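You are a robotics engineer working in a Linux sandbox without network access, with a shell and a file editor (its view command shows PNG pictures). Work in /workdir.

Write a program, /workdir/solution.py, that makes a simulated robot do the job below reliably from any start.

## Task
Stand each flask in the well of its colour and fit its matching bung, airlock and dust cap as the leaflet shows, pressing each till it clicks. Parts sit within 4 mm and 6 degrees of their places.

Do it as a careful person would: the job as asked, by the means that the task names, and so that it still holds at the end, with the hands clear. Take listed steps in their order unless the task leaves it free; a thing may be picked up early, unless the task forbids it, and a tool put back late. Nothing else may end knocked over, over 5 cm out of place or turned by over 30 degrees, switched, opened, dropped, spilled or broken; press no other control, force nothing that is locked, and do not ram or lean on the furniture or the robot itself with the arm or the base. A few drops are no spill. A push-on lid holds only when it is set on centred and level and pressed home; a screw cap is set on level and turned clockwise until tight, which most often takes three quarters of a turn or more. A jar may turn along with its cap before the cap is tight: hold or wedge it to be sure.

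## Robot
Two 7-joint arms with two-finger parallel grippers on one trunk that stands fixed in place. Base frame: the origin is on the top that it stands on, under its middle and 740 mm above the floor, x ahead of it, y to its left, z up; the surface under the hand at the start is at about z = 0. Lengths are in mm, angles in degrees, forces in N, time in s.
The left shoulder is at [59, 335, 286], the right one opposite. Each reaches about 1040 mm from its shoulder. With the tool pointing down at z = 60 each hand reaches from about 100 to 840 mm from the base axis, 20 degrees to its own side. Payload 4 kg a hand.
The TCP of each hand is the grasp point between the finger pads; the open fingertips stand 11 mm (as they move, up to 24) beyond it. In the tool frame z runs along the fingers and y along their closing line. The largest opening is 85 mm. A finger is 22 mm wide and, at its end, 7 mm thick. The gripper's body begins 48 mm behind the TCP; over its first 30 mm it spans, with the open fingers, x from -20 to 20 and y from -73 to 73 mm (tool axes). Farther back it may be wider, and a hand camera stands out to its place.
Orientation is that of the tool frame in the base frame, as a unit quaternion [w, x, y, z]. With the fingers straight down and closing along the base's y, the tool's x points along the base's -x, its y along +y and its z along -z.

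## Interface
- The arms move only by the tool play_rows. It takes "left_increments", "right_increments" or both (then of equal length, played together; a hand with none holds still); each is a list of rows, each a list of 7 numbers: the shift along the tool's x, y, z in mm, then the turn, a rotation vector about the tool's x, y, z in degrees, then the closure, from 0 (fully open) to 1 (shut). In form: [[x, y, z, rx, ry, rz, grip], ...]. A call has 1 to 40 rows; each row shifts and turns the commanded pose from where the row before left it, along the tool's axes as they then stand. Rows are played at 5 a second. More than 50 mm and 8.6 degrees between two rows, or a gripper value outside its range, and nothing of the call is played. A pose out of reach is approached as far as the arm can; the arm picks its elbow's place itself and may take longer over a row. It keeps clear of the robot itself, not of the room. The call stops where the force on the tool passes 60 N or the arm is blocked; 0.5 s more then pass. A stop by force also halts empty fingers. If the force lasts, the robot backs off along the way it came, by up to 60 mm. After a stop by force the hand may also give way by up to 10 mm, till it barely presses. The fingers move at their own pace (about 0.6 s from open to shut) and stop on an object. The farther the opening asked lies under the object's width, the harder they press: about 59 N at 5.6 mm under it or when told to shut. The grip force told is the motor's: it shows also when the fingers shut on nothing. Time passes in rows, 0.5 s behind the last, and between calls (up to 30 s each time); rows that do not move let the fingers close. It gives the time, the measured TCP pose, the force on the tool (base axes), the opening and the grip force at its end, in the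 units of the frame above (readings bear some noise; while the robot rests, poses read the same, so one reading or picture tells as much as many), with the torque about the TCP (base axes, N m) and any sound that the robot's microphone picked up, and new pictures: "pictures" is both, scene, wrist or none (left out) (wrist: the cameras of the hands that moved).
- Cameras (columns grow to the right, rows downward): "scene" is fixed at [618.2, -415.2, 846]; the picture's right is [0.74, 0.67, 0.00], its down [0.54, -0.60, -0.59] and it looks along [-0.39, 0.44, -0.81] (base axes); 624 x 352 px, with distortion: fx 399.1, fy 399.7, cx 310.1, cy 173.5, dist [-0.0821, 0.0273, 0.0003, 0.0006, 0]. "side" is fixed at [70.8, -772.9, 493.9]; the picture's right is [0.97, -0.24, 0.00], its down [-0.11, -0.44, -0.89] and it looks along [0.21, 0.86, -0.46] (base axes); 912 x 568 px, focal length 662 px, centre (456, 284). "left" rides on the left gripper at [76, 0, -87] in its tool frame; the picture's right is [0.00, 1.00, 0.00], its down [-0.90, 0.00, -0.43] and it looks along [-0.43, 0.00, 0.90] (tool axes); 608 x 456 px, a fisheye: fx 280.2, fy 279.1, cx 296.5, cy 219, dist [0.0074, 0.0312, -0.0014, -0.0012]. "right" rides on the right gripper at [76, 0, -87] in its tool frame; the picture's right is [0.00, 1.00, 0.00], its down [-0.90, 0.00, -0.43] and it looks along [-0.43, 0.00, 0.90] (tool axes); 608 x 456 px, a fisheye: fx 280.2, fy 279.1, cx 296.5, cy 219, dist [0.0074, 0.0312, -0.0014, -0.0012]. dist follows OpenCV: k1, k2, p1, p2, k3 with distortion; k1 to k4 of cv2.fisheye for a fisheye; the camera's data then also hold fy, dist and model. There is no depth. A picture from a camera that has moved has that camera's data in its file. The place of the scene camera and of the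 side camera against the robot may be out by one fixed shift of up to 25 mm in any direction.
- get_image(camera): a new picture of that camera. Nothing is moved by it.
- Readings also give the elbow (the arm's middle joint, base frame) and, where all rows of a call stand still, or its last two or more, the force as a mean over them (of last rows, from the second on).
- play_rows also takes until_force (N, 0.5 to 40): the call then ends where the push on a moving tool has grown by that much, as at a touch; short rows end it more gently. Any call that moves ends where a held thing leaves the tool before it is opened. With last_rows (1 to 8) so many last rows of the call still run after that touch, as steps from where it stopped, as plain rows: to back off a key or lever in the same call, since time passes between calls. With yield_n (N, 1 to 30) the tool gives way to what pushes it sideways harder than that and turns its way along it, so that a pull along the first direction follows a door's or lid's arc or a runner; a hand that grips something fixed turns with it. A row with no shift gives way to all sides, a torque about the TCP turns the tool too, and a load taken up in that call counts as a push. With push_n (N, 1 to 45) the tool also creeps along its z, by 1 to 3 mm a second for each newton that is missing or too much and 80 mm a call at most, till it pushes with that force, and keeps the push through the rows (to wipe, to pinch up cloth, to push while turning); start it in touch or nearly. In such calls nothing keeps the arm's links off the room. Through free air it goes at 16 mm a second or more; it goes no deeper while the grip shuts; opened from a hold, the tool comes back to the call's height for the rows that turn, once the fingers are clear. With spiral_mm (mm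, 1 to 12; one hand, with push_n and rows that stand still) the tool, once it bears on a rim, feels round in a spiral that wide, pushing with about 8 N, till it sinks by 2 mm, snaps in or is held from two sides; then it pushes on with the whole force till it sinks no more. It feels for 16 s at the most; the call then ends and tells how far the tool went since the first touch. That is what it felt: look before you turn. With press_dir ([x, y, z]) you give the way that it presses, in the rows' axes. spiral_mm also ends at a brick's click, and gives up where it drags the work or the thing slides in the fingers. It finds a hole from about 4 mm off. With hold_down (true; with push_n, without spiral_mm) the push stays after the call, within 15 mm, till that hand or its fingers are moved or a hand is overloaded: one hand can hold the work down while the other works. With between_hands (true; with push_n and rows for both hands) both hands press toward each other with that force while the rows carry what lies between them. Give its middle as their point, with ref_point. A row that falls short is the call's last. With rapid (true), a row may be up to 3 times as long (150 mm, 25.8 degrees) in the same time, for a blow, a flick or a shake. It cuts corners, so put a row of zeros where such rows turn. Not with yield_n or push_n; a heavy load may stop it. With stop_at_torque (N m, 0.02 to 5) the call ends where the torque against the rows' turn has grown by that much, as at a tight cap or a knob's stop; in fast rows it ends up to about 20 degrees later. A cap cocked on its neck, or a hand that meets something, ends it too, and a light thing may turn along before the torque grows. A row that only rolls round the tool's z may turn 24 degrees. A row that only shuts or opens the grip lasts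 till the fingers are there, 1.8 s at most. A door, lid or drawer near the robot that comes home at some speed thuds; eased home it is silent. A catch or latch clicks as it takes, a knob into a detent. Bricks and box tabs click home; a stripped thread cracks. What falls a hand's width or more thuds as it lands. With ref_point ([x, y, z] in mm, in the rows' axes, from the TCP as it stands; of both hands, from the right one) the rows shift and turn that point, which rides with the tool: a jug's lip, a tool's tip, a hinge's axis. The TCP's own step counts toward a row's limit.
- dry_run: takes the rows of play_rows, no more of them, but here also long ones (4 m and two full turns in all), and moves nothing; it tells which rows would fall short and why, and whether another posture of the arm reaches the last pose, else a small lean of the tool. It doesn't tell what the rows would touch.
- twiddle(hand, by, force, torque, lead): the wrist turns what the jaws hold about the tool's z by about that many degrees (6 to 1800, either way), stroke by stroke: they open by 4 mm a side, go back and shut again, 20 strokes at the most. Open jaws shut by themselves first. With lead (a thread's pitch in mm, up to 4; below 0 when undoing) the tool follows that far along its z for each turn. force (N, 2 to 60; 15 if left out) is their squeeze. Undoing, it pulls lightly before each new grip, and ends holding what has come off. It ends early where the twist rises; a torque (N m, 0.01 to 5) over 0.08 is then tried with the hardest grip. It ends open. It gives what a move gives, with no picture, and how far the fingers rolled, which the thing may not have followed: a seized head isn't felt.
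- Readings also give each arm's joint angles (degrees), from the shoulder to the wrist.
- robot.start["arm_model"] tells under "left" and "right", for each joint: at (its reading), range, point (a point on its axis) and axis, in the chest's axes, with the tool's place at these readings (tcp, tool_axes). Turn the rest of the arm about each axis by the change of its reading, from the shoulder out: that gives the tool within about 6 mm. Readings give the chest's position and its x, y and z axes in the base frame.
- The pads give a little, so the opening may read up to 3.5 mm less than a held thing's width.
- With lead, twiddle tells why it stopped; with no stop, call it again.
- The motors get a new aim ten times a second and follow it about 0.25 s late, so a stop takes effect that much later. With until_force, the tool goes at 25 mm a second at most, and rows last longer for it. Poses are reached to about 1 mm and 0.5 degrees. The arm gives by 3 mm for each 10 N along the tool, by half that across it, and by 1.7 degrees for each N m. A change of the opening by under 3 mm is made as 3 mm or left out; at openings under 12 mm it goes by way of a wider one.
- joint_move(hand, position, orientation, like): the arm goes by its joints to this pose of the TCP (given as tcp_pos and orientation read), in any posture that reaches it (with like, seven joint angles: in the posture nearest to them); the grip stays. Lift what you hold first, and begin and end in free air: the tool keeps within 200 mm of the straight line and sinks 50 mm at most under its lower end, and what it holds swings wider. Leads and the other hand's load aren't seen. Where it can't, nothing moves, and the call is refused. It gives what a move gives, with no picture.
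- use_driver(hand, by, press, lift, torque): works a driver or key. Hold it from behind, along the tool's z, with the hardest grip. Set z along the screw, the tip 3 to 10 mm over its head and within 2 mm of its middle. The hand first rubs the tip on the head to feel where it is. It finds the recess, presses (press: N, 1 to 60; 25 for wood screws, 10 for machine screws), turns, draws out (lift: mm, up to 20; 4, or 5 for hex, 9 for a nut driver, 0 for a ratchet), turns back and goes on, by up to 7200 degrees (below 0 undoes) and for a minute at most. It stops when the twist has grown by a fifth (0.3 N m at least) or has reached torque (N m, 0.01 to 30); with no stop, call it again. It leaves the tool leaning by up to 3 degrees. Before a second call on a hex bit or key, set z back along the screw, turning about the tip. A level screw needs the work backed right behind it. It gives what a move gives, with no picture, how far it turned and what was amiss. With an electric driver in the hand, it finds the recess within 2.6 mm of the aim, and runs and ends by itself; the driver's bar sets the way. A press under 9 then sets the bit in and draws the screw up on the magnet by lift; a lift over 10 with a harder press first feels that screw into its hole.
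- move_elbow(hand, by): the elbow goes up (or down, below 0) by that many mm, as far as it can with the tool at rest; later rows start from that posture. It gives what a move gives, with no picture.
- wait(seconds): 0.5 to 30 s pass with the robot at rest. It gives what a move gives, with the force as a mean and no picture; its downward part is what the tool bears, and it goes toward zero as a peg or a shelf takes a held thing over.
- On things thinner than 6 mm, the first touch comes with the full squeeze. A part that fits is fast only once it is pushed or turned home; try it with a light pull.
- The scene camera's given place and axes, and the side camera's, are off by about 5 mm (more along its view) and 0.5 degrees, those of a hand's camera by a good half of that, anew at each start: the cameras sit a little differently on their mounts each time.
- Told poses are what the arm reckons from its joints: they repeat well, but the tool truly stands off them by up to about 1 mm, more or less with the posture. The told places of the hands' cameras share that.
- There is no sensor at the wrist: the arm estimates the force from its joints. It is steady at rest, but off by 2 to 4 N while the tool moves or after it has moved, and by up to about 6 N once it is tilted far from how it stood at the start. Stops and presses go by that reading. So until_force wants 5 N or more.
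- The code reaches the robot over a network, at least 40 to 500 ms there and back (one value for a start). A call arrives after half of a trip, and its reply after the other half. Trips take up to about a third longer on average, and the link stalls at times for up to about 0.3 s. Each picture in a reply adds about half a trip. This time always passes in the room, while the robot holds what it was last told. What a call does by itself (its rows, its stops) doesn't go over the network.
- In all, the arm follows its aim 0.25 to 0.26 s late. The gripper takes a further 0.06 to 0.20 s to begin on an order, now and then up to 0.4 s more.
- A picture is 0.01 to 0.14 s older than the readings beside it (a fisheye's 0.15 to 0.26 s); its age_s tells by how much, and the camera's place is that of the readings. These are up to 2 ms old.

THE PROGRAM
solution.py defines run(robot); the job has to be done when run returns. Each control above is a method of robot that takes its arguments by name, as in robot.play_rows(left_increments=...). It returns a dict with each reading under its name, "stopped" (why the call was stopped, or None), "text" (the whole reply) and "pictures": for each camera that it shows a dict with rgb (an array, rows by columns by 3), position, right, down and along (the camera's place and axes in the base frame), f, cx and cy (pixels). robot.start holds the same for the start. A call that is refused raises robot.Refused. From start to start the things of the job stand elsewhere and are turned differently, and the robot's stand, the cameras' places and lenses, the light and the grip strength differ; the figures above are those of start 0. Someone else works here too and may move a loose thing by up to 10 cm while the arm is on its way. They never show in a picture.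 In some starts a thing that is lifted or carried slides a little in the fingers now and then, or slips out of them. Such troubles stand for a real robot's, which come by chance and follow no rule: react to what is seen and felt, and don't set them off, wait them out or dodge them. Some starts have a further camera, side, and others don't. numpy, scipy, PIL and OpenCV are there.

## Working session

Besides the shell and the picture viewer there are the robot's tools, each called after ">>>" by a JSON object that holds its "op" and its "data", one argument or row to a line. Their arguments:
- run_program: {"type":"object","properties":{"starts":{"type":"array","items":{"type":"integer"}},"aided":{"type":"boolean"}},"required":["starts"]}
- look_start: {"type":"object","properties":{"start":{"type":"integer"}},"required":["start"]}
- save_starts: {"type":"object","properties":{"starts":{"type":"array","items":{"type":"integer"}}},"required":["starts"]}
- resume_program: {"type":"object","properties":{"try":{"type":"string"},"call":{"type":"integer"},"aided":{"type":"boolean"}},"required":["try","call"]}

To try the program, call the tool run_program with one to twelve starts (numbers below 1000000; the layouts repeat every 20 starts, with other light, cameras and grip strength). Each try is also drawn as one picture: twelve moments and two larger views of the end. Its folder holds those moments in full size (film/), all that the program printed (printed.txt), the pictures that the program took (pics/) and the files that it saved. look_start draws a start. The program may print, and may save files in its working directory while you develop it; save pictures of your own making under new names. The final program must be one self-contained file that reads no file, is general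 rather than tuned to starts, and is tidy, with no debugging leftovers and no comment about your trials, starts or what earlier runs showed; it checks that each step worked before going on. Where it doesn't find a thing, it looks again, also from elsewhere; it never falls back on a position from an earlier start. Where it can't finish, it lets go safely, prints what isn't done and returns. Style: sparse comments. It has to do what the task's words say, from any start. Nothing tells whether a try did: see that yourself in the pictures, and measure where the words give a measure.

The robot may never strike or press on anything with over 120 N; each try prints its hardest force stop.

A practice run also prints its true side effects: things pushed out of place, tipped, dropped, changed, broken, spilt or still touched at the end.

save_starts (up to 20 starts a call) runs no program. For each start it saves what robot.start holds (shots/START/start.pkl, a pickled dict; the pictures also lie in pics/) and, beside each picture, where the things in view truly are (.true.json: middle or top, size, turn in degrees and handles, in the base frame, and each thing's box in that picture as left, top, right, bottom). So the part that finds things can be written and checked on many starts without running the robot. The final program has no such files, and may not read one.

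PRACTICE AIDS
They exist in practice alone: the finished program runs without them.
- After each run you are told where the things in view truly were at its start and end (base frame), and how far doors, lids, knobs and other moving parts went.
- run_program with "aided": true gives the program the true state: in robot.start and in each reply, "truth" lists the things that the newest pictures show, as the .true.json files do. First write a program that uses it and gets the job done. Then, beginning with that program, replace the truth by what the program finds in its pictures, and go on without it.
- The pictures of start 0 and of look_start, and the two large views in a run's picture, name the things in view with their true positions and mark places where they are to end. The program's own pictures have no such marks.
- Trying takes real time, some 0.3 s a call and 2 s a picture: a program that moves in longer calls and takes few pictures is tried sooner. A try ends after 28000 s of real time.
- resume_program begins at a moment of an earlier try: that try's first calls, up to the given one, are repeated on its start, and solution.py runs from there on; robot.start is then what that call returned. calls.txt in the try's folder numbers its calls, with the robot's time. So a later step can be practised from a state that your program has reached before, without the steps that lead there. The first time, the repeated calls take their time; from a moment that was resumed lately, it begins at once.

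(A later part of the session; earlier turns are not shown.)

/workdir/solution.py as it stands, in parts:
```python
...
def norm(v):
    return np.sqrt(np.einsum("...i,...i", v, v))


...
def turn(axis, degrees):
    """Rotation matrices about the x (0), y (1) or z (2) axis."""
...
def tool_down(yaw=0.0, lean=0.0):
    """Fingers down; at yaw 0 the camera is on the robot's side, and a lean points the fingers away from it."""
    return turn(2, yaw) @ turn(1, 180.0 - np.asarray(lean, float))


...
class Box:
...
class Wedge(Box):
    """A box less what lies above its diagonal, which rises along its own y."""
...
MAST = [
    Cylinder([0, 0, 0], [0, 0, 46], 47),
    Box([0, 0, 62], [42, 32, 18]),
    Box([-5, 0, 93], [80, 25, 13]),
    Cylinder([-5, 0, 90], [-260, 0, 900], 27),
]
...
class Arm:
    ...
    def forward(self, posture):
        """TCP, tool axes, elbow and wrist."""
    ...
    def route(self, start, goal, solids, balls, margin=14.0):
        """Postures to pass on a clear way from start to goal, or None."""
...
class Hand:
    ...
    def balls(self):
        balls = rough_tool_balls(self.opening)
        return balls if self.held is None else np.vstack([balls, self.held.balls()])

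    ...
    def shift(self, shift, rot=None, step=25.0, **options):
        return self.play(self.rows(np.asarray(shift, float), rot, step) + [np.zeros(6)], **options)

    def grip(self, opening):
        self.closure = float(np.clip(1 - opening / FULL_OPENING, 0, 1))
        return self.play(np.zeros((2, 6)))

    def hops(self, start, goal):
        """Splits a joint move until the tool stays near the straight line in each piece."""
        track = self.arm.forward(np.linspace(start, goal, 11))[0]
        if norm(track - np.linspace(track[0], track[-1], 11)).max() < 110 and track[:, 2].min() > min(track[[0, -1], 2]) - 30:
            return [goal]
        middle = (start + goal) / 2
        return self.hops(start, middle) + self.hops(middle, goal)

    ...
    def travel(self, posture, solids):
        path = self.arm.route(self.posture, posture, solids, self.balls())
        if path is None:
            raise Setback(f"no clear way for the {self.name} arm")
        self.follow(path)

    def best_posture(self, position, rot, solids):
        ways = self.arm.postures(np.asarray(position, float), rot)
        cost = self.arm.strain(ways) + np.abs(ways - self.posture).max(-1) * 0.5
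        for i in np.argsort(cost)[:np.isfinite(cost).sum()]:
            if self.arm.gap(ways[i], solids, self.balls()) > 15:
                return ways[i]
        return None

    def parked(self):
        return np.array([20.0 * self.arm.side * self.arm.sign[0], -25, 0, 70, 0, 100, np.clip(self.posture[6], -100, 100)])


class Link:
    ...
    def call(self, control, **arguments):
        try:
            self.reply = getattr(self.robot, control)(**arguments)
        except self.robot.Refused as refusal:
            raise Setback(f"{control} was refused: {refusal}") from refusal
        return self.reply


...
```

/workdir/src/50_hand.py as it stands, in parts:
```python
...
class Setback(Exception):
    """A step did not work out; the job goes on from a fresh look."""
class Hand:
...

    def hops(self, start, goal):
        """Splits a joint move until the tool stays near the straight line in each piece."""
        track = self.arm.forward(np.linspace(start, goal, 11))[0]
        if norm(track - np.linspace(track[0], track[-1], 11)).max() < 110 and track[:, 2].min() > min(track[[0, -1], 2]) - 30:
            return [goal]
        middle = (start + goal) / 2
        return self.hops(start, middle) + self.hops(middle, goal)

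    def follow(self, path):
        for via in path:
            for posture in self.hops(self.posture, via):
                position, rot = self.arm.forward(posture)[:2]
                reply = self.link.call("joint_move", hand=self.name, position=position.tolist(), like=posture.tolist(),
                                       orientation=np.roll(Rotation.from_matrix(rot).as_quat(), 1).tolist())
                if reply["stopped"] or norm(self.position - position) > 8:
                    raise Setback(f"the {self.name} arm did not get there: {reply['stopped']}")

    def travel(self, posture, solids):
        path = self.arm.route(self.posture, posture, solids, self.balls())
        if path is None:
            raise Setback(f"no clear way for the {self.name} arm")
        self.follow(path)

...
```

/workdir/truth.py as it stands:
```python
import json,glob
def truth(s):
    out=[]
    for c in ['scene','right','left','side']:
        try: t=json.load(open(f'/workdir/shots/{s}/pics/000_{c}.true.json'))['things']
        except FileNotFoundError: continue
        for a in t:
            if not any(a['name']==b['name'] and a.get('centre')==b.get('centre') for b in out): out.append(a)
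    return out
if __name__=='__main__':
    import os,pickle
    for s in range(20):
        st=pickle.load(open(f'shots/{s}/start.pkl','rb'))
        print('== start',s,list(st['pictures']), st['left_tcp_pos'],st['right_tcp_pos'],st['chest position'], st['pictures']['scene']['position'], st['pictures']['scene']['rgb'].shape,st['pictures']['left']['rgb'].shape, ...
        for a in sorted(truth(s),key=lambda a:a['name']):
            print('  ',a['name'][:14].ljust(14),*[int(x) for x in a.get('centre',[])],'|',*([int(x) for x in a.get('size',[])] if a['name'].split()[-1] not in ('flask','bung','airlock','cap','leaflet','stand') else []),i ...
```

View /workdir/a.png

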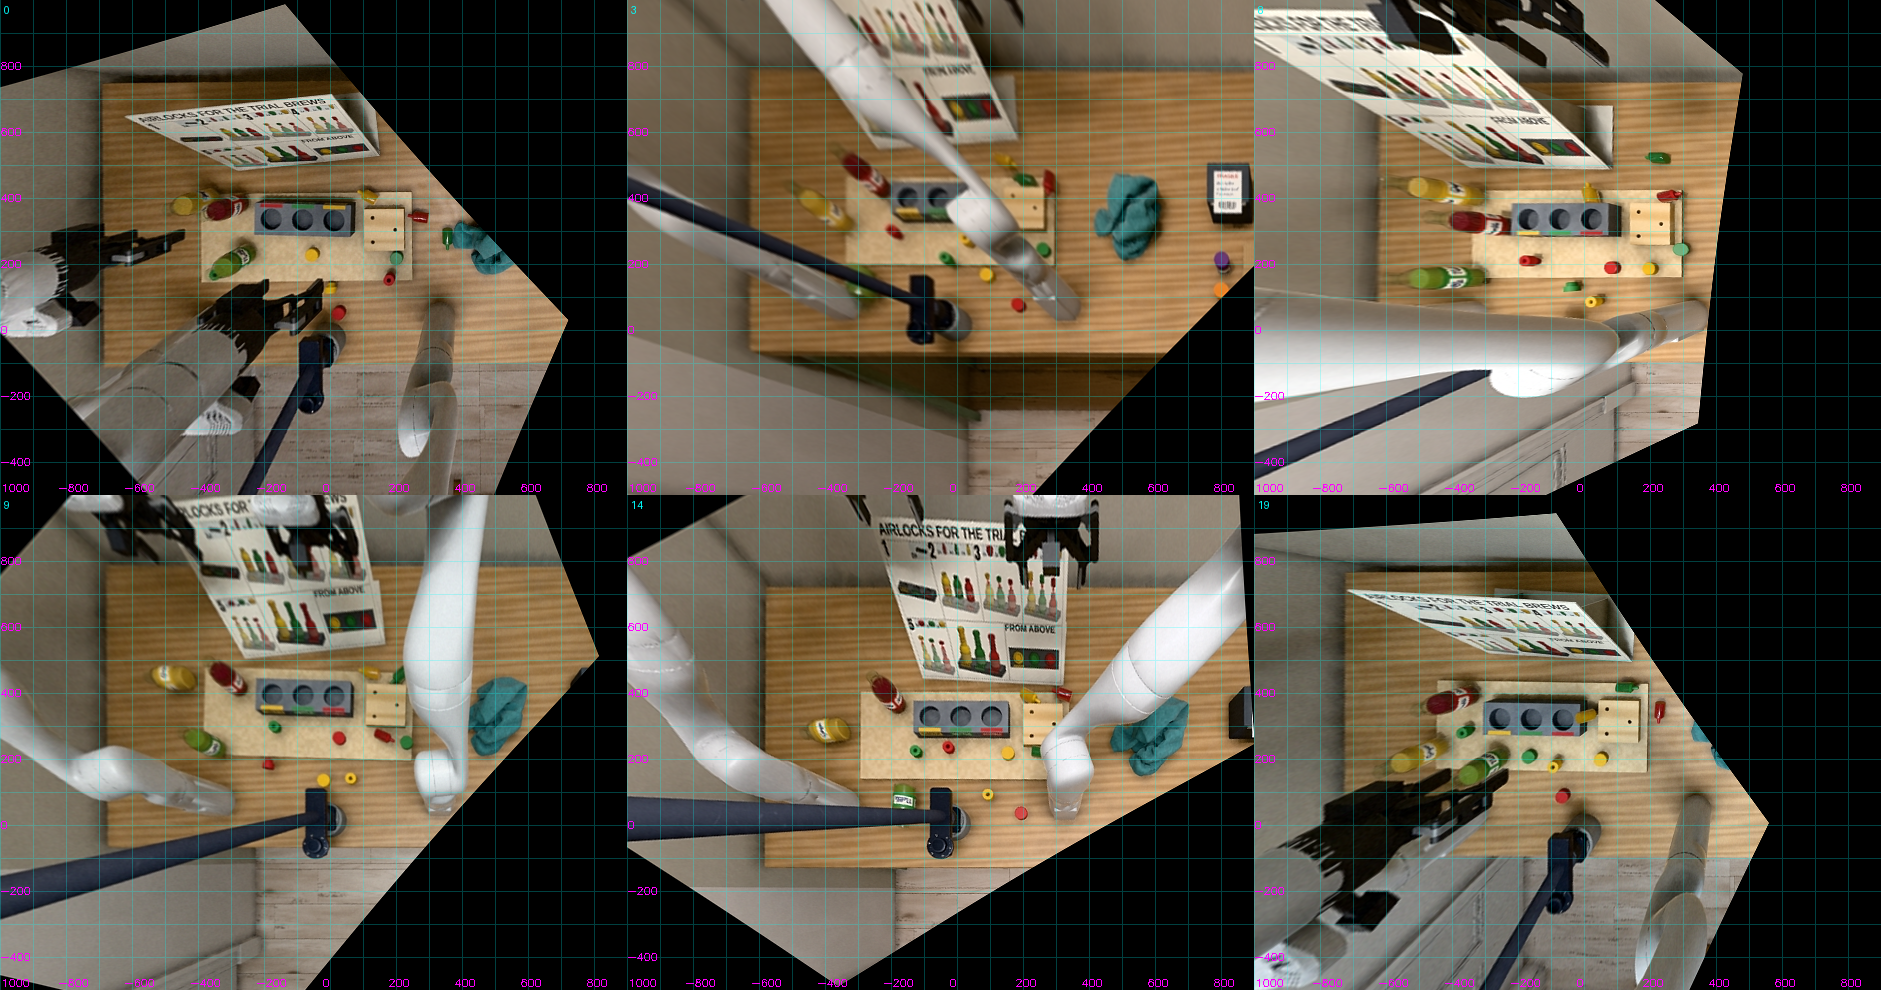

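View /workdir/b.png

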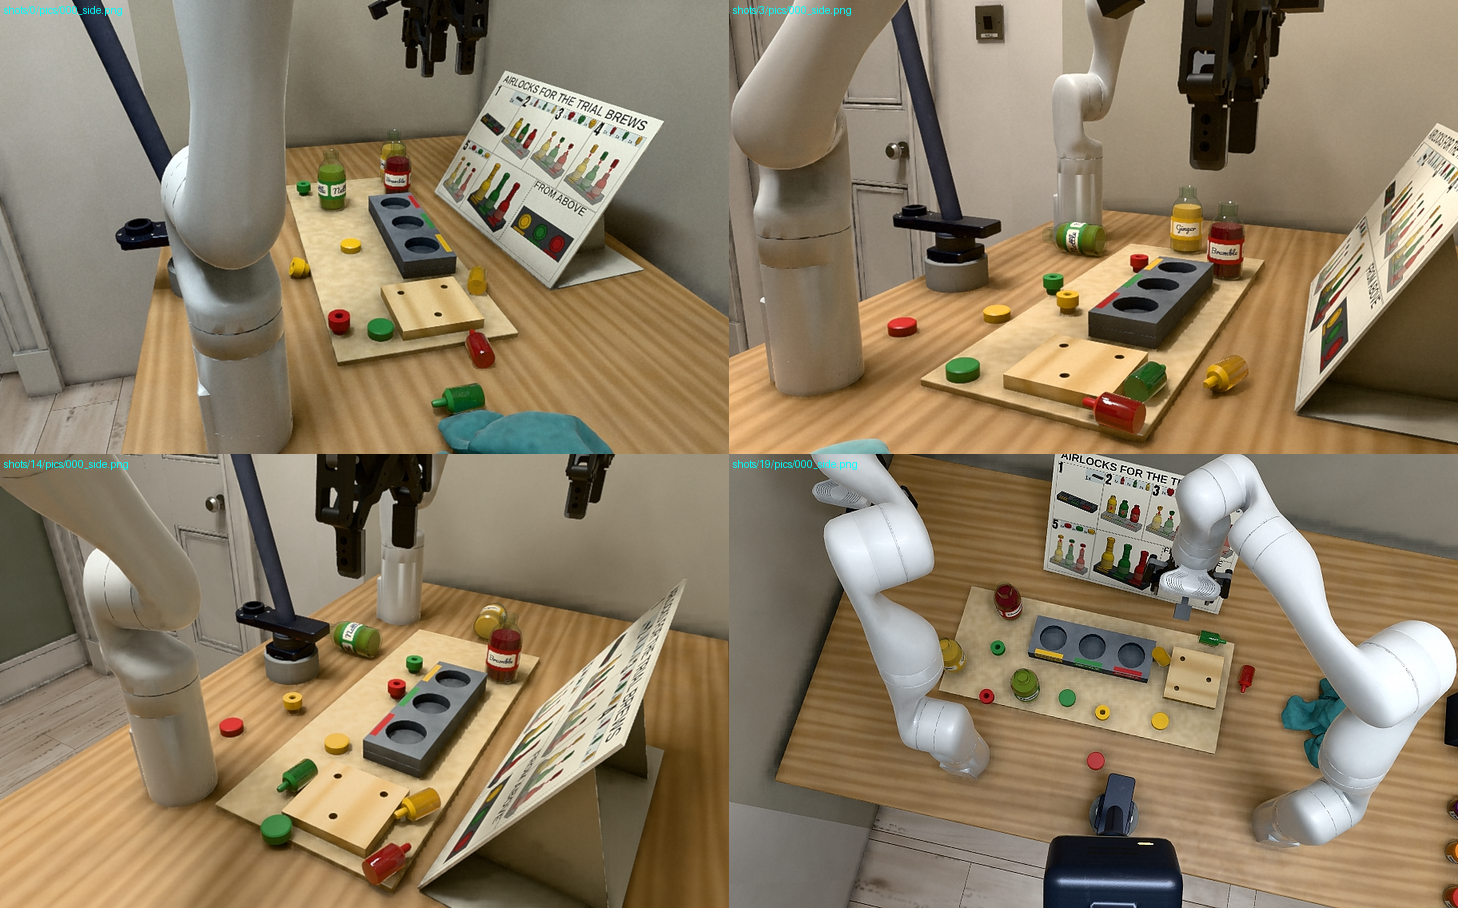

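```bash
cd /workdir; cat dev/basic.py dev/exp.py dev/e4.py; cat runs/006_start0/calls.txt | tail -30; tail -40 runs/006_start0/printed.txt; python3 - <<'E'
from truth import truth
for s in range(20):
    T=truth(s)
    print(s,[(a['name'][-7:],a['centre'],a.get('yaw')) for a in T if a['name'].split()[-1] in('board','leaflet','t-shirt','stand')])
print([a for a in truth(0) if a['name']=='airlock'])
E
```

```text
import numpy as np, pickle, time
from scipy.spatial.transform import Rotation as Rot
def unit(v):
    v=np.asarray(v,float); return v/np.linalg.norm(v)
def pose(r,h):
    q=r[h+'_orientation']; return np.array(r[h+'_tcp_pos'],float), Rot.from_quat([q[1],q[2],q[3],q[0]]).as_matrix()
def frame(z,y):
    z=unit(z); y=unit(np.asarray(y,float)-z*np.dot(y,z)); return np.column_stack([np.cross(y,z),y,z])
def down(yaw=0,tilt=0):
    # yaw 0: camera on robot side; tilt>0: tool leans so that it points away from the camera side
    return Rot.from_euler('z',yaw,degrees=True).as_matrix()@Rot.from_euler('y',-tilt,degrees=True).as_matrix()@np.diag([-1.,1,-1])
class Bot:
    def __init__(s,robot):
        s.robot=robot; s.r=robot.start; s.g={'left':0,'right':0}; s.log=[]
    def rows(s,h,p,R,step=40,g=None):
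        p0,R0=pose(s.r,h); p=np.asarray(p,float)
        rv=Rot.from_matrix(R0.T@R).as_rotvec()
        n=int(max(1,np.ceil(np.linalg.norm(p-p0)/step),np.ceil(np.degrees(np.linalg.norm(rv))/8)))
        out=[];Ri=R0
        for i in range(n):
            out.append([*(Ri.T@(p-p0)/n),*np.degrees(rv/n),s.g[h]]); Ri=Ri@Rot.from_rotvec(rv/n).as_matrix()
        return [[float(x) for x in r] for r in out]
    def go(s,h,p,R=None,step=40,settle=1,**k):
        if R is None: R=pose(s.r,h)[1]
        rows=s.rows(h,p,R,step)+[[0,0,0,0,0,0,s.g[h]]]*settle
        while rows:
            s.r=s.robot.play_rows(**{h+'_increments':rows[:40]},**k); rows=rows[40:]
            if s.r['stopped']: break
        q,Q=pose(s.r,h)
        if np.linalg.norm(q-p)>2.5: print('go',h,np.round(p,1),'err',np.round(q-p,1),round(np.degrees(Rot.from_matrix(Q.T@R).magnitude()),2),'F',s.r[h+'_force'],'t',s.r['time_s'],(s.r['stopped'] or '')[:50])
        return s.r
    def grip(s,h,w):
        s.g[h]=float(np.clip(1-w/85,0,1))
        s.r=s.robot.play_rows(**{h+'_increments':[[0,0,0,0,0,0,s.g[h]]]*2})
        print('grip',h,w,s.r[h+'_opening'],s.r[h+'_gripper_force'],s.r['time_s'])
    def snap(s,c,tag=''):
        r=s.robot.get_image(camera=c)
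        s.log.append(dict(tag=tag,cam=c,pic=r['pictures'][c],truth=r.get('truth'),r={k:v for k,v in s.r.items() if k not in('pictures','truth')}))
        return r
    def save(s): pickle.dump(s.log,open('log.pkl','wb'))
    def lookat(s,h,pt,dist,yaw=0,tilt=0,off=-15):
        R=down(yaw,tilt); a=np.radians(25.5+off)
        d=R@np.array([-np.sin(a),0,np.cos(a)])
        return s.go(h,np.asarray(pt)-d*dist-R@np.array([76,0,-87.]),R)
class X(Bot):
    def __init__(s,robot,model=None):
        super().__init__(robot)
        m=model or robot.start['arm_model']
        s.arms={h:Arm0(m[h],np.array(robot.start['chest position'])) for h in s.g}
    def jm(s,h,p,R,seed=None):
        q=s.arms[h].ik(np.array(p,float),R,s.r[h+'_joint angles'] if seed is None else seed); x,y,z,w=Rot.from_matrix(R).as_quat()
        s.r=s.robot.joint_move(hand=h,position=[float(v) for v in p],orientation=[float(v) for v in (w,x,y,z)],like=[float(v) for v in q])
        print('jm',h,p,np.round(q),s.r['stopped'])
    def rep(s,h,tag):
        r=s.r; extra={k:v for k,v in r.items() if k not in('text','truth','pictures') and not k.startswith(('left_','right_','chest','left j','right j','stopped i'))}; extra['stopped']=(extra['stopped'] or '')[:60]
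        print(tag,r[h+'_tcp_pos'],'F',r[h+'_force'],'T',r[h+'_ft_torque'],'w',r[h+'_opening'],extra)
    def press(s,h,n=5,d=(0,0,-1),**k):
        R=pose(s.r,h)[1]
        s.r=s.robot.play_rows(**{h+'_increments':[[0,0,0,0,0,0,s.g[h]]]*n},press_dir=[float(v) for v in R.T@np.array(d,float)],**k); s.rep(h,'press %s'%k)
    def tr(s,name,near):
        t=[a for a in s.robot.get_image(camera='side')['truth'] if name in a['name']]
        if t: a=min(t,key=lambda a:np.linalg.norm(np.array(a['centre'])-near)); print('truth',a['name'],a['centre'],a['tilt'],a['foot_top_z'])
def run(robot):
    b=X(robot); h='left'
    b.go('right',[350,-300,330])
    b.grip(h,50); b.go(h,[260,230,200]); b.go(h,[260,230,137],step=15); b.grip(h,0)
    b.go(h,[260,230,210],step=20)
    b.go(h,[367,50,210]); b.go(h,[367,50,178],step=10)
    b.go(h,[367,50,140],step=3,until_force=6); b.rep(h,'touch')
    b.press(h,push_n=30); b.go(h,pose(b.r,h)[0]+[0,0,9])
    b.grip(h,50); b.go(h,[367,50,250]); b.snap(h,'placed'); b.tr('nettle',[367,50,100])
    b.jm(h,[250,600,330],down(30),[-50,20,0,100,0,60,100])
    h='right'; b.grip(h,50); b.go(h,[300,100,300]); 
    b.go(h,[210,306,200],down(60)); b.go(h,[210,306,45],step=20); b.grip(h,0); b.rep(h,'grasp bung')
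    b.go(h,[210,306,230]); b.snap(h,'held bung'); b.tr('bung',[210,306,200])
    b.go(h,[367,50,230],down(0)); b.go(h,[367+2,50,195],step=10); b.snap(h,'over')
    b.go(h,[367+2,50,160],step=3,until_force=6); b.rep(h,'touch'); b.tr('bung',[367,50,160])
    for f in (10,15,20,25,30,40): b.press(h,push_n=f); b.tr('bung',[367,50,160])
    b.go(h,pose(b.r,h)[0]+[0,0,12]); b.rep(h,'relax')
    b.grip(h,50); b.go(h,[367,50,250]); b.snap(h,'placed'); b.tr('bung',[367,50,160])
    # red airlock, leaning 45 degrees
    a=np.array([-.139,-.99,0]); z=unit(-a+[0,0,-1]); R=frame(z,np.cross(a,[0,0,1]))
    if R[2,0]<0: R=frame(z,-R[:,1])
    c=np.array([363,-269,15.]); g=c+a*10; p=g-z*14
    b.jm(h,[400,-250,300],down(0)); b.jm(h,p+[0,0,200],R,[-30,50,0,90,0,60,-90]); b.go(h,p-z*50); b.snap(h,'pre'); b.go(h,p,step=10); b.grip(h,0); b.rep(h,'grasp airlock')
    b.go(h,p+[0,0,200]); b.snap(h,'held airlock'); b.tr('airlock',g+[0,0,200])
    al=R.T@a; tip=R.T@(c-30*a-p); print(al,tip)
    R2=down(100,-45); print(R2@al)
    if (R2@al)[2]<.9: R2=down(100,45)
    print(R2@al)
    T=np.array([367,50,163.])-R2@tip
    b.jm(h,T+[0,0,100],R2,[0,30,0,90,0,60,-90]);b.go(h,T+[0,0,10]); b.snap(h,'over'); b.tr('airlock',[367,50,200])
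    b.go(h,T-[0,0,25],step=3,until_force=6); b.rep(h,'touch'); b.tr('airlock',[367,50,200])
    for f in (10,15,20,25,30,40): b.press(h,push_n=f); b.tr('airlock',[367,50,200])
    b.go(h,pose(b.r,h)[0]+[0,0,10]); b.rep(h,'relax')
    b.grip(h,55); b.go(h,pose(b.r,h)[0]-R2[:,2]*60); b.snap(h,'placed'); b.tr('airlock',[367,50,200])
    b.go(h,pose(b.r,h)[0]+[0,0,60]); b.jm(h,[400,50,300],down(0),[30,20,-20,90,0,70,130]); b.snap(h,'top')
    b.go(h,[245,-206,250]); b.go(h,[245,-206,9+24.5],step=20); b.grip(h,0); b.rep(h,'grasp cap')
    b.go(h,[245,-206,280]); b.snap(h,'held cap'); b.snap('side','held cap')
    b.go(h,[367,50,280]); b.go(h,[367+1,50,240],step=10); b.snap(h,'over')
    b.go(h,[367+1,50,200],step=3,until_force=6); b.rep(h,'touch'); b.tr('cap',[367,50,200])
    for f in (10,15,20,25,30,40): b.press(h,push_n=f); b.tr('cap',[367,50,200])
    b.go(h,pose(b.r,h)[0]+[0,0,12]); b.rep(h,'relax')
    b.grip(h,55); b.go(h,[367,50,300]); b.snap(h,'placed'); b.snap('side')
    for n in ('nettle','bung','airlock','cap'): b.tr(n,[367,50,200])
    b.save()
26 45.3 s play_rows
27 45.4 s get_image
28 47.8 s play_rows
29 47.9 s get_image
30 49.5 s play_rows
31 49.5 s get_image
32 51.1 s play_rows
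33 51.2 s get_image
34 52.8 s play_rows
35 52.9 s get_image
36 54.5 s play_rows
37 54.5 s get_image
38 56.1 s play_rows
39 56.2 s get_image
40 57.8 s play_rows
41 57.9 s get_image
42 58.9 s play_rows
43 60.5 s play_rows
44 61.7 s play_rows
45 61.8 s get_image
46 61.9 s get_image
47 65.0 s joint_move
48 80.0 s joint_move
49 81.8 s play_rows
50 81.8 s get_image
51 83.8 s play_rows
52 85.2 s play_rows
53 86.9 s play_rows
54 87.0 s get_image
55 87.1 s get_image
press {'push_n': 15} [369.0, 50.7, 174.5] F [-1.5, -3.0, 14.0] T [-0.25, 0.29, 0.03] w 30.8 {'stopped': '', 'time_s': 51.1}
truth rubber bung [368.0, 51.0, 152.0] 0 [138.0, 165.0]
press {'push_n': 20} [368.9, 50.8, 174.4] F [-1.9, -4.9, 20.6] T [-0.23, 0.34, 0.0] w 30.8 {'stopped': '', 'time_s': 52.8}
truth rubber bung [368.0, 52.0, 152.0] 0 [138.0, 165.0]
press {'push_n': 25} [369.0, 50.9, 174.3] F [-2.6, -5.3, 24.4] T [-0.3, 0.34, 0.02] w 30.8 {'stopped': '', 'time_s': 54.5}
truth rubber bung [368.0, 52.0, 152.0] 0 [138.0, 165.0]
press {'push_n': 30} [369.3, 51.2, 174.1] F [-2.9, -6.3, 29.5] T [-0.3, 0.36, 0.04] w 30.8 {'stopped': '', 'time_s': 56.1}
truth rubber bung [369.0, 52.0, 152.0] 0 [138.0, 165.0]
press {'push_n': 40} [369.5, 51.0, 171.8] F [-4.2, -7.9, 39.3] T [-0.45, 0.39, 0.04] w 30.8 {'stopped': '', 'time_s': 57.8, 'heard': 'snap'}
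truth rubber bung [369.0, 52.0, 151.0] 1 [137.0, 164.0]
go right [369.5  51.  183.8] err [  0.3  -0.8 -11.9] 0.41 F [-1.0, -5.2, 17.9] t 58.9 
relax [369.8, 50.2, 171.9] F [-1.0, -5.2, 17.9] T [-0.22, 0.23, -0.07] w 30.8 {'stopped': '', 'time_s': 58.9}
grip right 50 50.5 0.0 60.5
go right [367  50 250] err [-0.3 -0.4 -9.8] 0.57 F [0.1, 0.4, -0.2] t 61.7 
truth rubber bung [367.0, 50.0, 151.0] 0 [137.0, 164.0]
jm right [400, -250, 300] [-10.   8. -26. 100.   4.  73. 163.] None
jm right [ 360.23377098 -288.70191892  224.9009282 ] [ -10.   18.   29.  125.  -47.   76. -210.] None
grip right 0 29.2 58.7 85.2
grasp airlock [360.6, -288.5, 25.5] F [-1.5, 0.4, -1.0] T [-0.01, -0.27, -0.16] w 29.2 {'stopped': '', 'time_s': 85.2}
truth airlock [363.0, -269.0, 214.0] 90 [196.0, 232.0]
[-7.07004390e-01  2.37450925e-17 -7.06799683e-01] [2.82801756e+01 1.70300206e-15 4.22719873e+01]
[-1.73597897e-01  9.84522600e-01 -1.44749995e-04]
[-2.51355729e-05  1.42550918e-04  9.99710448e-01]
Traceback (most recent call last):
  File "solution.py", line 112, in run
    b.jm(h,T+[0,0,100],R2,[0,30,0,90,0,60,-90]);b.go(h,T+[0,0,10]); b.snap(h,'over'); b.tr('airlock',[367,50,200])
    ~~~~^^^^^^^^^^^^^^^^^^^^^^^^^^^^^^^^^^^^^^^
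  File "solution.py", line 72, in jm
    s.r=s.robot.joint_move(hand=h,position=[float(v) for v in p],orientation=[float(v) for v in (w,x,y,z)],like=[float(v) for v in q])
        ~~~~~~~~~~~~~~~~~~^^^^^^^^^^^^^^^^^^^^^^^^^^^^^^^^^^^^^^^^^^^^^^^^^^^^^^^^^^^^^^^^^^^^^^^^^^^^^^^^^^^^^^^^^^^^^^^^^^^^^^^^^^^^
Refused: it found no way there; nothing moved
0 [('k stand', [367.0, 50.0, 27.0], 88.0), ('leaflet', [617.0, 62.0, 133.0], -85.0), ('s board', [305.0, 60.0, 13.0], -90.0)]
1 [('k stand', [389.0, 9.0, 27.0], -73.0), ('leaflet', [622.0, 72.0, 133.0], -83.0), ('s board', [305.0, 10.0, 13.0], -90.0), ('t-shirt', [308.0, -539.0, 35.0], None)]
2 [('k stand', [339.0, 46.0, 27.0], 28.0), ('s board', [305.0, 10.0, 13.0], -90.0), ('leaflet', [622.0, 44.0, 133.0], -85.0), ('t-shirt', [308.0, -539.0, 35.0], None)]
3 [('k stand', [340.0, 10.0, 27.0], -90.0), ('leaflet', [635.0, 28.0, 133.0], -86.0), ('t-shirt', [308.0, -539.0, 35.0], None), ('s board', [305.0, 10.0, 13.0], -90.0)]
4 [('k stand', [296.0, 52.0, 27.0], -92.0), ('leaflet', [562.0, 83.0, 133.0], -92.0), ('s board', [261.0, 53.0, 13.0], -92.0)]
5 [('k stand', [340.0, 10.0, 27.0], -90.0), ('leaflet', [624.0, 114.0, 133.0], -98.0), ('s board', [305.0, 10.0, 13.0], -90.0), ('t-shirt', [308.0, -539.0, 35.0], None)]
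6 [('k stand', [340.0, 10.0, 27.0], -90.0), ('leaflet', [615.0, 46.0, 133.0], -94.0), ('s board', [305.0, 10.0, 13.0], -90.0)]
7 [('k stand', [393.0, 31.0, 27.0], 86.0), ('leaflet', [610.0, 76.0, 133.0], -96.0), ('s board', [312.0, 14.0, 13.0], -92.0), ('t-shirt', [308.0, -539.0, 35.0], None)]
8 [('k stand', [340.0, 10.0, 27.0], -90.0), ('leaflet', [597.0, 123.0, 133.0], -91.0), ('s board', [305.0, 10.0, 13.0], -90.0), ('t-shirt', [308.0, -539.0, 35.0], None)]
9 [('k stand', [352.0, 60.0, 27.0], -92.0), ('leaflet', [600.0, 51.0, 133.0], -84.0), ('s board', [317.0, 61.0, 13.0], -92.0)]
10 [('k stand', [340.0, 10.0, 27.0], -90.0), ('leaflet', [613.0, -55.0, 133.0], -92.0), ('s board', [305.0, 10.0, 13.0], -90.0), ('t-shirt', [309.0, -539.0, 35.0], None)]
11 [('k stand', [340.0, 110.0, 27.0], -90.0), ('leaflet', [608.0, 57.0, 133.0], -87.0), ('s board', [305.0, 110.0, 13.0], -90.0), ('t-shirt', [309.0, -439.0, 35.0], None)]
12 [('k stand', [340.0, 10.0, 27.0], -90.0), ('t-shirt', [308.0, -539.0, 35.0], None), ('leaflet', [621.0, -72.0, 133.0], -96.0), ('s board', [305.0, 10.0, 13.0], -90.0)]
13 [('k stand', [340.0, 10.0, 27.0], -90.0), ('leaflet', [623.0, 82.0, 133.0], -90.0), ('s board', [305.0, 10.0, 13.0], -90.0), ('t-shirt', [308.0, -539.0, 35.0], None)]
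14 [('k stand', [297.0, -34.0, 27.0], -90.0), ('leaflet', [520.0, -122.0, 133.0], -93.0), ('s board', [262.0, -34.0, 13.0], -90.0), ('t-shirt', [259.0, -589.0, 35.0], None)]
15 [('k stand', [340.0, 10.0, 27.0], -90.0), ('leaflet', [638.0, -29.0, 133.0], -89.0), ('s board', [305.0, 10.0, 13.0], -90.0)]
16 [('k stand', [347.0, 10.0, 27.0], -86.0), ('leaflet', [606.0, -87.0, 133.0], -95.0), ('t-shirt', [308.0, -539.0, 35.0], None), ('s board', [312.0, 8.0, 13.0], -86.0)]
17 [('k stand', [350.0, 13.0, 27.0], -89.0), ('leaflet', [616.0, -58.0, 133.0], -90.0), ('s board', [315.0, 13.0, 13.0], -89.0), ('t-shirt', [308.0, -539.0, 35.0], None)]
18 [('k stand', [340.0, 10.0, 27.0], -90.0), ('leaflet', [612.0, 39.0, 133.0], -98.0), ('s board', [305.0, 10.0, 13.0], -90.0), ('t-shirt', [309.0, -539.0, 35.0], None)]
19 [('k stand', [346.0, 121.0, 27.0], -91.0), ('leaflet', [607.0, 62.0, 133.0], -93.0), ('s board', [311.0, 121.0, 13.0], -91.0)]
[{'name': 'airlock', 'centre': [428.0, -125.0, 24.0], 'size': [30.0, 30.0, 60.0], 'yaw': -29.0, 'tilt': 90, 'foot_top_z': [3.0, 45.0], 'box': [315, 255, 345, 274]}, {'name': 'airlock', 'centre': [296.0, -354.0, 15.0], 'size': [30.0, 30.0, 60.0], 'yaw': -90.0, 'tilt': 90, 'foot_top_z': [-6.0, 36.0], 'box': [200, 293, 226, 318]}, {'name': 'airlock', 'centre': [363.0, -269.0, 15.0], 'size': [30.0, 30.0, 60.0], 'yaw': 172.0, 'tilt': 90, 'foot_top_z': [-3.0, 32.0], 'box': [247, 284, 275, 310]}]
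```

```bash
cd /workdir; cat > dev/x2.py <<'E'
import pickle,time
class X2(Link):
    def __init__(s,robot):
        super().__init__(robot)
        if 'arm_model' not in s.start: s.start={**s.start,'arm_model':MODEL0}
        s.H={n:Hand(s,n) for n in('left','right')}; s.log=[]
        s.room=MAST+[Wedge([617,62,135],[215,100,135],turn(2,-85)),Box([900,0,500],[130,2000,2000]),Box([0,800,500],[2000,130,2000]),Box([367,50,90],[45,135,90])]
    def solids(s,h):
        o=s.H['left' if h.name=='right' else 'right']; return s.room+o.arm.column+o.arm.solids(o.posture,o.opening)
    def to(s,h,p,R):
        q=h.best_posture(p,R,s.solids(h)); print('posture',q); h.travel(q,s.solids(h)); h.shift(p-h.position,R)
    def rep(s,h,tag):
        print(tag,h.position,'F',h.force,'w',h.opening,s.reply.get('heard'),(s.reply['stopped'] or '')[:50],s.reply['time_s'])
    def tr(s,name,near):
        t=[a for a in s.robot.get_image(camera='side')['truth'] if name in a['name']]
        a=min(t,key=lambda a:np.linalg.norm(np.array(a['centre'])-near)); print('   truth',a['name'],a['centre'],a['tilt'],a['foot_top_z']); return np.array(a['centre'])
    def snap(s,c,tag=''):
        r=s.robot.get_image(camera=c)
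        s.log.append(dict(tag=tag,cam=c,pic=r['pictures'][c],truth=r.get('truth'),r={k:v for k,v in s.reply.items() if k not in('pictures','truth')}))
        pickle.dump(s.log,open('log.pkl','wb'))
E
python3 - <<'E' > /workdir/dev/model0.py
import pickle
print('MODEL0=',pickle.load(open('/workdir/shots/0/start.pkl','rb'))['arm_model'])
E
cat > dev/e6.py <<'E'
def run(robot):
    b=X2(robot); h=b.H['right']; h.closure=1; print(h.posture,h.position)
    c=b.tr('airlock',h.position); al=h.rot.T@np.array([-.139,-.99,0]); cin=h.rot.T@(c-h.position); print(al,cin)
    R=tool_down(100,45); print(R@al)
    if (R@al)[2]<.9: R=tool_down(-100,-45); print(R@al)
    P=np.array([367,50,164+30.])-R@cin
    b.to(h,P+[0,0,90],R); h.shift([0,0,-80]); b.snap('right','over'); c=b.tr('airlock',[367,50,200]); g=b.tr('bung',[367,50,160])
    P=h.position+(g-c)*[1,1,0]-[0,0,6]
    for off in [(4,0),(3,0),(2,0),(0,-4),(0,-3),(0,-2),(-3,0),(0,3),(0,0)]:
        h.shift(P+[*off,0]-h.position); h.shift([0,0,-24],step=3,until_force=6); b.rep(h,f'off {off} depth {P[2]-h.position[2]:.1f}'); b.tr('airlock',[367,50,200]); b.tr('bung',[367,50,160])
        if off!=(0,0): h.shift([0,0,P[2]-h.position[2]]); b.rep(h,'  up')
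    for i in range(14):
        h.shift([0,0,-1.5]); b.rep(h,'press')
        if b.reply.get('heard') or h.force[2]>50: break
    b.tr('airlock',[367,50,200]); b.tr('bung',[367,50,160])
    while h.force[2]>3: h.shift([0,0,h.force[2]*.2]); b.rep(h,'relax')
    h.grip(55); h.shift(-60*h.rot[:,2]); b.snap('right','placed'); b.tr('airlock',[367,50,200]); h.shift([0,0,60])
    b.to(h,np.array([367,50,280]),tool_down(0)); b.snap('right','top')
    h.shift(np.array([245,-206,280])-h.position); h.shift([0,0,9+24.5-280]); h.grip(0); b.rep(h,'cap'); h.shift([0,0,250]); b.snap('right','held cap'); b.snap('side','held cap')
    h.shift(np.array([367,50,260])-h.position); b.snap('right','over')
    c=b.tr('cap',[367,50,230]); g=b.tr('airlock',[367,50,180])
    P=h.position+(g-c)+[0,0,37+4]
    for off in [(5,0),(4,0),(3,0),(2,0),(0,-4),(0,-3),(0,-2),(0,0)]:
        h.shift(P+[*off,0]-h.position); h.shift([0,0,-24],step=3,until_force=6); b.rep(h,f'off {off} depth {P[2]-h.position[2]:.1f}'); b.tr('cap',[367,50,230]); b.tr('airlock',[367,50,200])
        if off!=(0,0): h.shift([0,0,P[2]-h.position[2]]); b.rep(h,'  up')
    for i in range(14):
        h.shift([0,0,-1.5]); b.rep(h,'press')
        if b.reply.get('heard') or h.force[2]>50: break
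    b.tr('cap',[367,50,230]); b.tr('airlock',[367,50,200])
    while h.force[2]>3: h.shift([0,0,h.force[2]*.25]); b.rep(h,'relax')
    h.grip(55); h.shift([0,0,40]); b.snap('right','placed'); b.snap('side'); b.tr('cap',[367,50,230])
E
cat src/{10,20,50}*.py dev/model0.py dev/x2.py dev/e6.py > solution.py; sed -n 50,55p runs/006_start0/calls.txt
```

```text
50 81.8 s get_image
51 83.8 s play_rows
52 85.2 s play_rows
53 86.9 s play_rows
54 87.0 s get_image
55 87.1 s get_image
```

>>> {"op": "resume_program", "data": {
  "try": "006_start0",
  "call": 53,
  "aided": true
}}

```text
start 0: the program crashed; ended at 92 s after 4 calls; force stops 0; side effects: bramble airlock is still touched; picture: runs/010_start0/film.png
truly, at the start (base frame, mm): slate flask stand middle [367.0, 50.0, 27.0], turned 88.0 degrees; ginger flask middle [424.0, 335.0, 70.0], turned 53.0 degrees; nettle flask middle [260.0, 230.0, 70.0], turned 38.0 degrees; bramble flask middle [408.0, 249.0, 70.0], turned 92.0 degrees; rubber bung middle [158.0, -13.0, 14.0], turned 66.0 degrees; airlock middle [428.0, -125.0, 24.0], turned -29.0 degrees; dust cap middle [257.0, 39.0, 16.0], turned -126.0 degrees; rubber bung middle [210.0, 306.0, 23.0], turned 119.0 degrees; airlock middle [296.0, -354.0, 15.0], turned -90.0 degrees; dust cap middle [245.0, -206.0, 16.0], turned -176.0 degrees; rubber bung middle [190.0, -188.0, 23.0], turned 119.0 degrees; airlock middle [363.0, -269.0, 15.0], turned 172.0 degrees; dust cap middle [81.0, -33.0, 7.0], turned 98.0 degrees; airlock leaflet middle [617.0, 62.0, 133.0], turned -85.0 degrees; airlock parts board middle [305.0, 60.0, 13.0], turned -90.0 degrees
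truly, at the end (base frame, mm): slate flask stand middle [367.0, 50.0, 27.0], turned 88.0 degrees; ginger flask middle [424.0, 335.0, 70.0], turned 53.0 degrees; nettle flask middle [367.0, 50.0, 88.0], turned 39.0 degrees; bramble flask middle [408.0, 249.0, 70.0], turned 92.0 degrees; rubber bung middle [158.0, -13.0, 14.0], turned 66.0 degrees; airlock middle [428.0, -125.0, 24.0], turned -29.0 degrees; dust cap middle [257.0, 39.0, 16.0], turned -126.0 degrees; rubber bung middle [367.0, 50.0, 151.0], turned 59.0 degrees; airlock middle [296.0, -354.0, 15.0], turned -90.0 degrees; dust cap middle [245.0, -206.0, 16.0], turned -176.0 degrees; rubber bung middle [190.0, -188.0, 23.0], turned 119.0 degrees; airlock middle [611.0, -126.0, 173.0], turned -84.0 degrees; dust cap middle [81.0, -33.0, 7.0], turned 98.0 degrees; airlock leaflet middle [617.0, 62.0, 133.0], turned -85.0 degrees; airlock parts board middle [305.0, 60.0, 13.0], turned -90.0 degrees
[ -83.8   63.6  -98.2  122.2 -154.3  -53.1 -121.5] [ 360.6 -288.8  225.3]
   truth airlock [363.0, -269.0, 214.0] 90 [196.0, 232.0]
[-7.05766800e-01 -4.64247503e-04 -7.08035316e-01] [ 6.07477057 -0.35552311 22.10114852]
[ 7.35740540e-04 -1.49909713e-03  9.99709063e-01]
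posture [ 23.68831499  15.62982135   0.         106.74502806 -53.54161671
  58.67142598 -73.87053288]
Traceback (most recent call last):
  File "solution.py", line 407, in call
    self.reply = getattr(self.robot, control)(**arguments)
                 ~~~~~~~~~~~~~~~~~~~~~~~~~~~~^^^^^^^^^^^^^
Refused: it found no way there; nothing moved

The above exception was the direct cause of the following exception:

Traceback (most recent call last):
  File "solution.py", line 440, in run
    b.to(h,P+[0,0,90],R); h.shift([0,0,-80]); b.snap('right','over'); c=b.tr('airlock',[367,50,200]); g=b.tr('bung',[367,50,160])
    ~~~~^^^^^^^^^^^^^^^^
  File "solution.py", line 424, in to
    q=h.best_posture(p,R,s.solids(h)); print('posture',q); h.travel(q,s.solids(h)); h.shift(p-h.position,R)
                                                           ~~~~~~~~^^^^^^^^^^^^^^^
  File "solution.py", line 385, in travel
    self.follow(path)
    ~~~~~~~~~~~^^^^^^
  File "solution.py", line 376, in follow
    reply = self.link.call("joint_move", hand=self.name, position=position.tolist(), like=posture.tolist(),
  File "solution.py", line 409, in call
    raise Setback(f"{control} was refused: {refusal}") from refusal
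<run_path>.Setback: joint_move was refused: it found no way there; nothing moved
```

```bash
cd /workdir; cat runs/010_start0/calls.txt | tail -5; cat > dev/e7.py <<'E'
def run(robot):
    b=X2(robot); h=b.H['left']
    room=MAST+[Wedge([560,0,135],[450,110,140],turn(2,-90)),Box([300,0,70],[300,600,70])]
    o=b.H['right']; S=room+o.arm.column+o.arm.solids(o.posture,o.opening)
    path=h.arm.route(h.posture,h.parked(),S,h.balls()); print(h.posture,path,[h.hops(h.posture,p) for p in path])
    def jm(q,like=True):
        p,R=h.arm.forward(q)[:2]
        try:
            b.call('joint_move',hand=h.name,position=p.tolist(),orientation=np.roll(Rotation.from_matrix(R).as_quat(),1).tolist(),**({'like':q.tolist()} if like else {}))
            print('ok',np.round(q),np.round(h.posture-q,1),b.reply['time_s'],b.reply['stopped']); return True
        except Setback as e: print('refused',np.round(q),np.round(p),e); return False
    q0=h.posture; q1=h.parked()
    for f in (1,.75,.5,.25):
        if jm(q0+(q1-q0)*f): break
    for f in np.arange(f+.125,1.01,.125): jm(q0+(q1-q0)*f)
    jm(q0); jm(q1)
E
cat src/{10,20,50}*.py dev/model0.py dev/x2.py dev/e7.py > solution.py
```

```text
52 85.2 s play_rows
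53 86.9 s play_rows
54 87.0 s get_image
55 89.3 s joint_move
56 91.7 s joint_move
```

>>> {"op": "run_program", "data": {
  "starts": [27]
}}

```text
start 27: the program ran to its end; ended at 13 s after 6 calls; force stops 0; side effects: none; picture: runs/011_start27/film.png
truly, at the start (base frame, mm): slate flask stand middle [393.0, 31.0, 27.0], turned 86.0 degrees; ginger flask middle [268.0, 313.0, 70.0], turned -74.0 degrees; nettle flask middle [196.0, 215.0, 70.0], turned -35.0 degrees; bramble flask middle [411.0, 227.0, 70.0], turned -80.0 degrees; rubber bung middle [198.0, -36.0, 23.0], turned -171.0 degrees; airlock middle [404.0, -151.0, 24.0], turned -30.0 degrees; dust cap middle [194.0, -188.0, 16.0], turned -174.0 degrees; rubber bung middle [207.0, 63.0, 23.0], turned -50.0 degrees; airlock middle [382.0, -414.0, 15.0], turned -100.0 degrees; dust cap middle [165.0, -256.0, 13.0], turned 13.0 degrees; rubber bung middle [306.0, 179.0, 23.0], turned 89.0 degrees; airlock middle [277.0, 49.0, 24.0], turned -142.0 degrees; dust cap middle [113.0, -115.0, 7.0], turned -81.0 degrees; airlock leaflet middle [610.0, 76.0, 133.0], turned -96.0 degrees; airlock parts board middle [312.0, 14.0, 13.0], turned -92.0 degrees; teal t-shirt middle [308.0, -539.0, 35.0], its own corners (two of the hem, then the upper outer ends) [[333.0, -599.0, 1.0], [286.0, -548.0, 1.0], [319.0, -433.0, 1.0], [348.0, -515.0, 1.0]], the middle of its top edge [330.0, -523.0, 77.0], 17% lying open
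truly, at the end (base frame, mm): slate flask stand middle [393.0, 31.0, 27.0], turned 86.0 degrees; ginger flask middle [268.0, 313.0, 70.0], turned -74.0 degrees; nettle flask middle [196.0, 215.0, 70.0], turned -35.0 degrees; bramble flask middle [411.0, 227.0, 70.0], turned -80.0 degrees; rubber bung middle [198.0, -36.0, 23.0], turned -171.0 degrees; airlock middle [404.0, -151.0, 24.0], turned -30.0 degrees; dust cap middle [194.0, -188.0, 16.0], turned -174.0 degrees; rubber bung middle [207.0, 63.0, 23.0], turned -50.0 degrees; airlock middle [382.0, -414.0, 15.0], turned -100.0 degrees; dust cap middle [165.0, -256.0, 13.0], turned 13.0 degrees; rubber bung middle [306.0, 179.0, 23.0], turned 89.0 degrees; airlock middle [277.0, 49.0, 24.0], turned -142.0 degrees; dust cap middle [113.0, -115.0, 7.0], turned -81.0 degrees; teal t-shirt middle [308.0, -539.0, 35.0], its own corners (two of the hem, then the upper outer ends) [[333.0, -599.0, 1.0], [286.0, -548.0, 1.0], [319.0, -433.0, 1.0], [348.0, -515.0, 1.0]], the middle of its top edge [330.0, -523.0, 77.0], 17% lying open; airlock parts board middle [312.0, 14.0, 13.0], turned -92.0 degrees
[  2.   25.2 -40.1  88.8  16.8  72.1 135.5] [array([-20., -25.,   0.,  70.,   0., 100., 100.])] [[array([-20., -25.,   0.,  70.,   0., 100., 100.])]]
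refused [-20. -25.   0.  70.   0. 100. 100.] [269. 405. 636.] joint_move was refused: it found no way there; nothing moved
ok [-14. -12. -10.  75.   4.  93. 109.] [ 1.2  0.2  0.9 -0.1  0.3  0.2 -0.3] 3.1 None
ok [-17. -19.  -5.  72.   2.  97. 104.] [ 1.3 -0.1  0.7 -0.1  0.4  0.2 -0.5] 4.5 None
ok [-20. -25.   0.  70.   0. 100. 100.] [-2.2  0.1 -0.3 -0.1 -1.2  0.1  1.3] 6.2 None
ok [  2.  25. -40.  89.  17.  72. 136.] [ 0.4 -0.1  0.6 -0.1 -0.2  0.   0.2] 9.8 None
ok [-20. -25.   0.  70.   0. 100. 100.] [-2.4 -0.1 -0.2  0.  -1.3  0.   1.4] 13.2 None
```

```bash
cd /workdir; python3 - <<'E'
import re
s=open('src/50_hand.py').read()
a=s.index('    def hops(self'); b=s.index('    def travel(')
s=s[:a]+'''    def hop(self, posture):
        """A joint move, split up where the tool would leave the straight line or the robot declines it."""
        start = self.posture
        track, rots = self.arm.forward(np.linspace(start, posture, 11))[:2]
        if norm(track - np.linspace(track[0], track[-1], 11)).max() < 110 and track[:, 2].min() > min(track[[0, -1], 2]) - 30:
            try:
                self.link.call("joint_move", hand=self.name, position=track[-1].tolist(), like=posture.tolist(),
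                               orientation=np.roll(Rotation.from_matrix(rots[-1]).as_quat(), 1).tolist())
            except Setback:
                if np.abs(posture - start).max() < 12:
                    self.shift(track[-1] - self.position, rots[-1])
            if self.link.reply["stopped"] or norm(self.position - track[-1]) > 8 and np.abs(self.posture - start).max() > 1:
                raise Setback(f"the {self.name} arm was held up")
            if norm(self.position - track[-1]) <= 8 and np.abs(self.posture - posture).max() < 15:
                return
        if np.abs(posture - start).max() < 12:
            raise Setback(f"the {self.name} arm did not get there")
        self.hop((start + posture) / 2)
        self.hop(posture)

'''+s[b:]
s=s.replace("        self.follow(path)\n","        for via in path:\n            self.hop(via)\n")
open('src/50_hand.py','w').write(s)
E
cat src/{10,20,50}*.py dev/model0.py dev/x2.py dev/e6.py > solution.py
```

```text
(no output)
```

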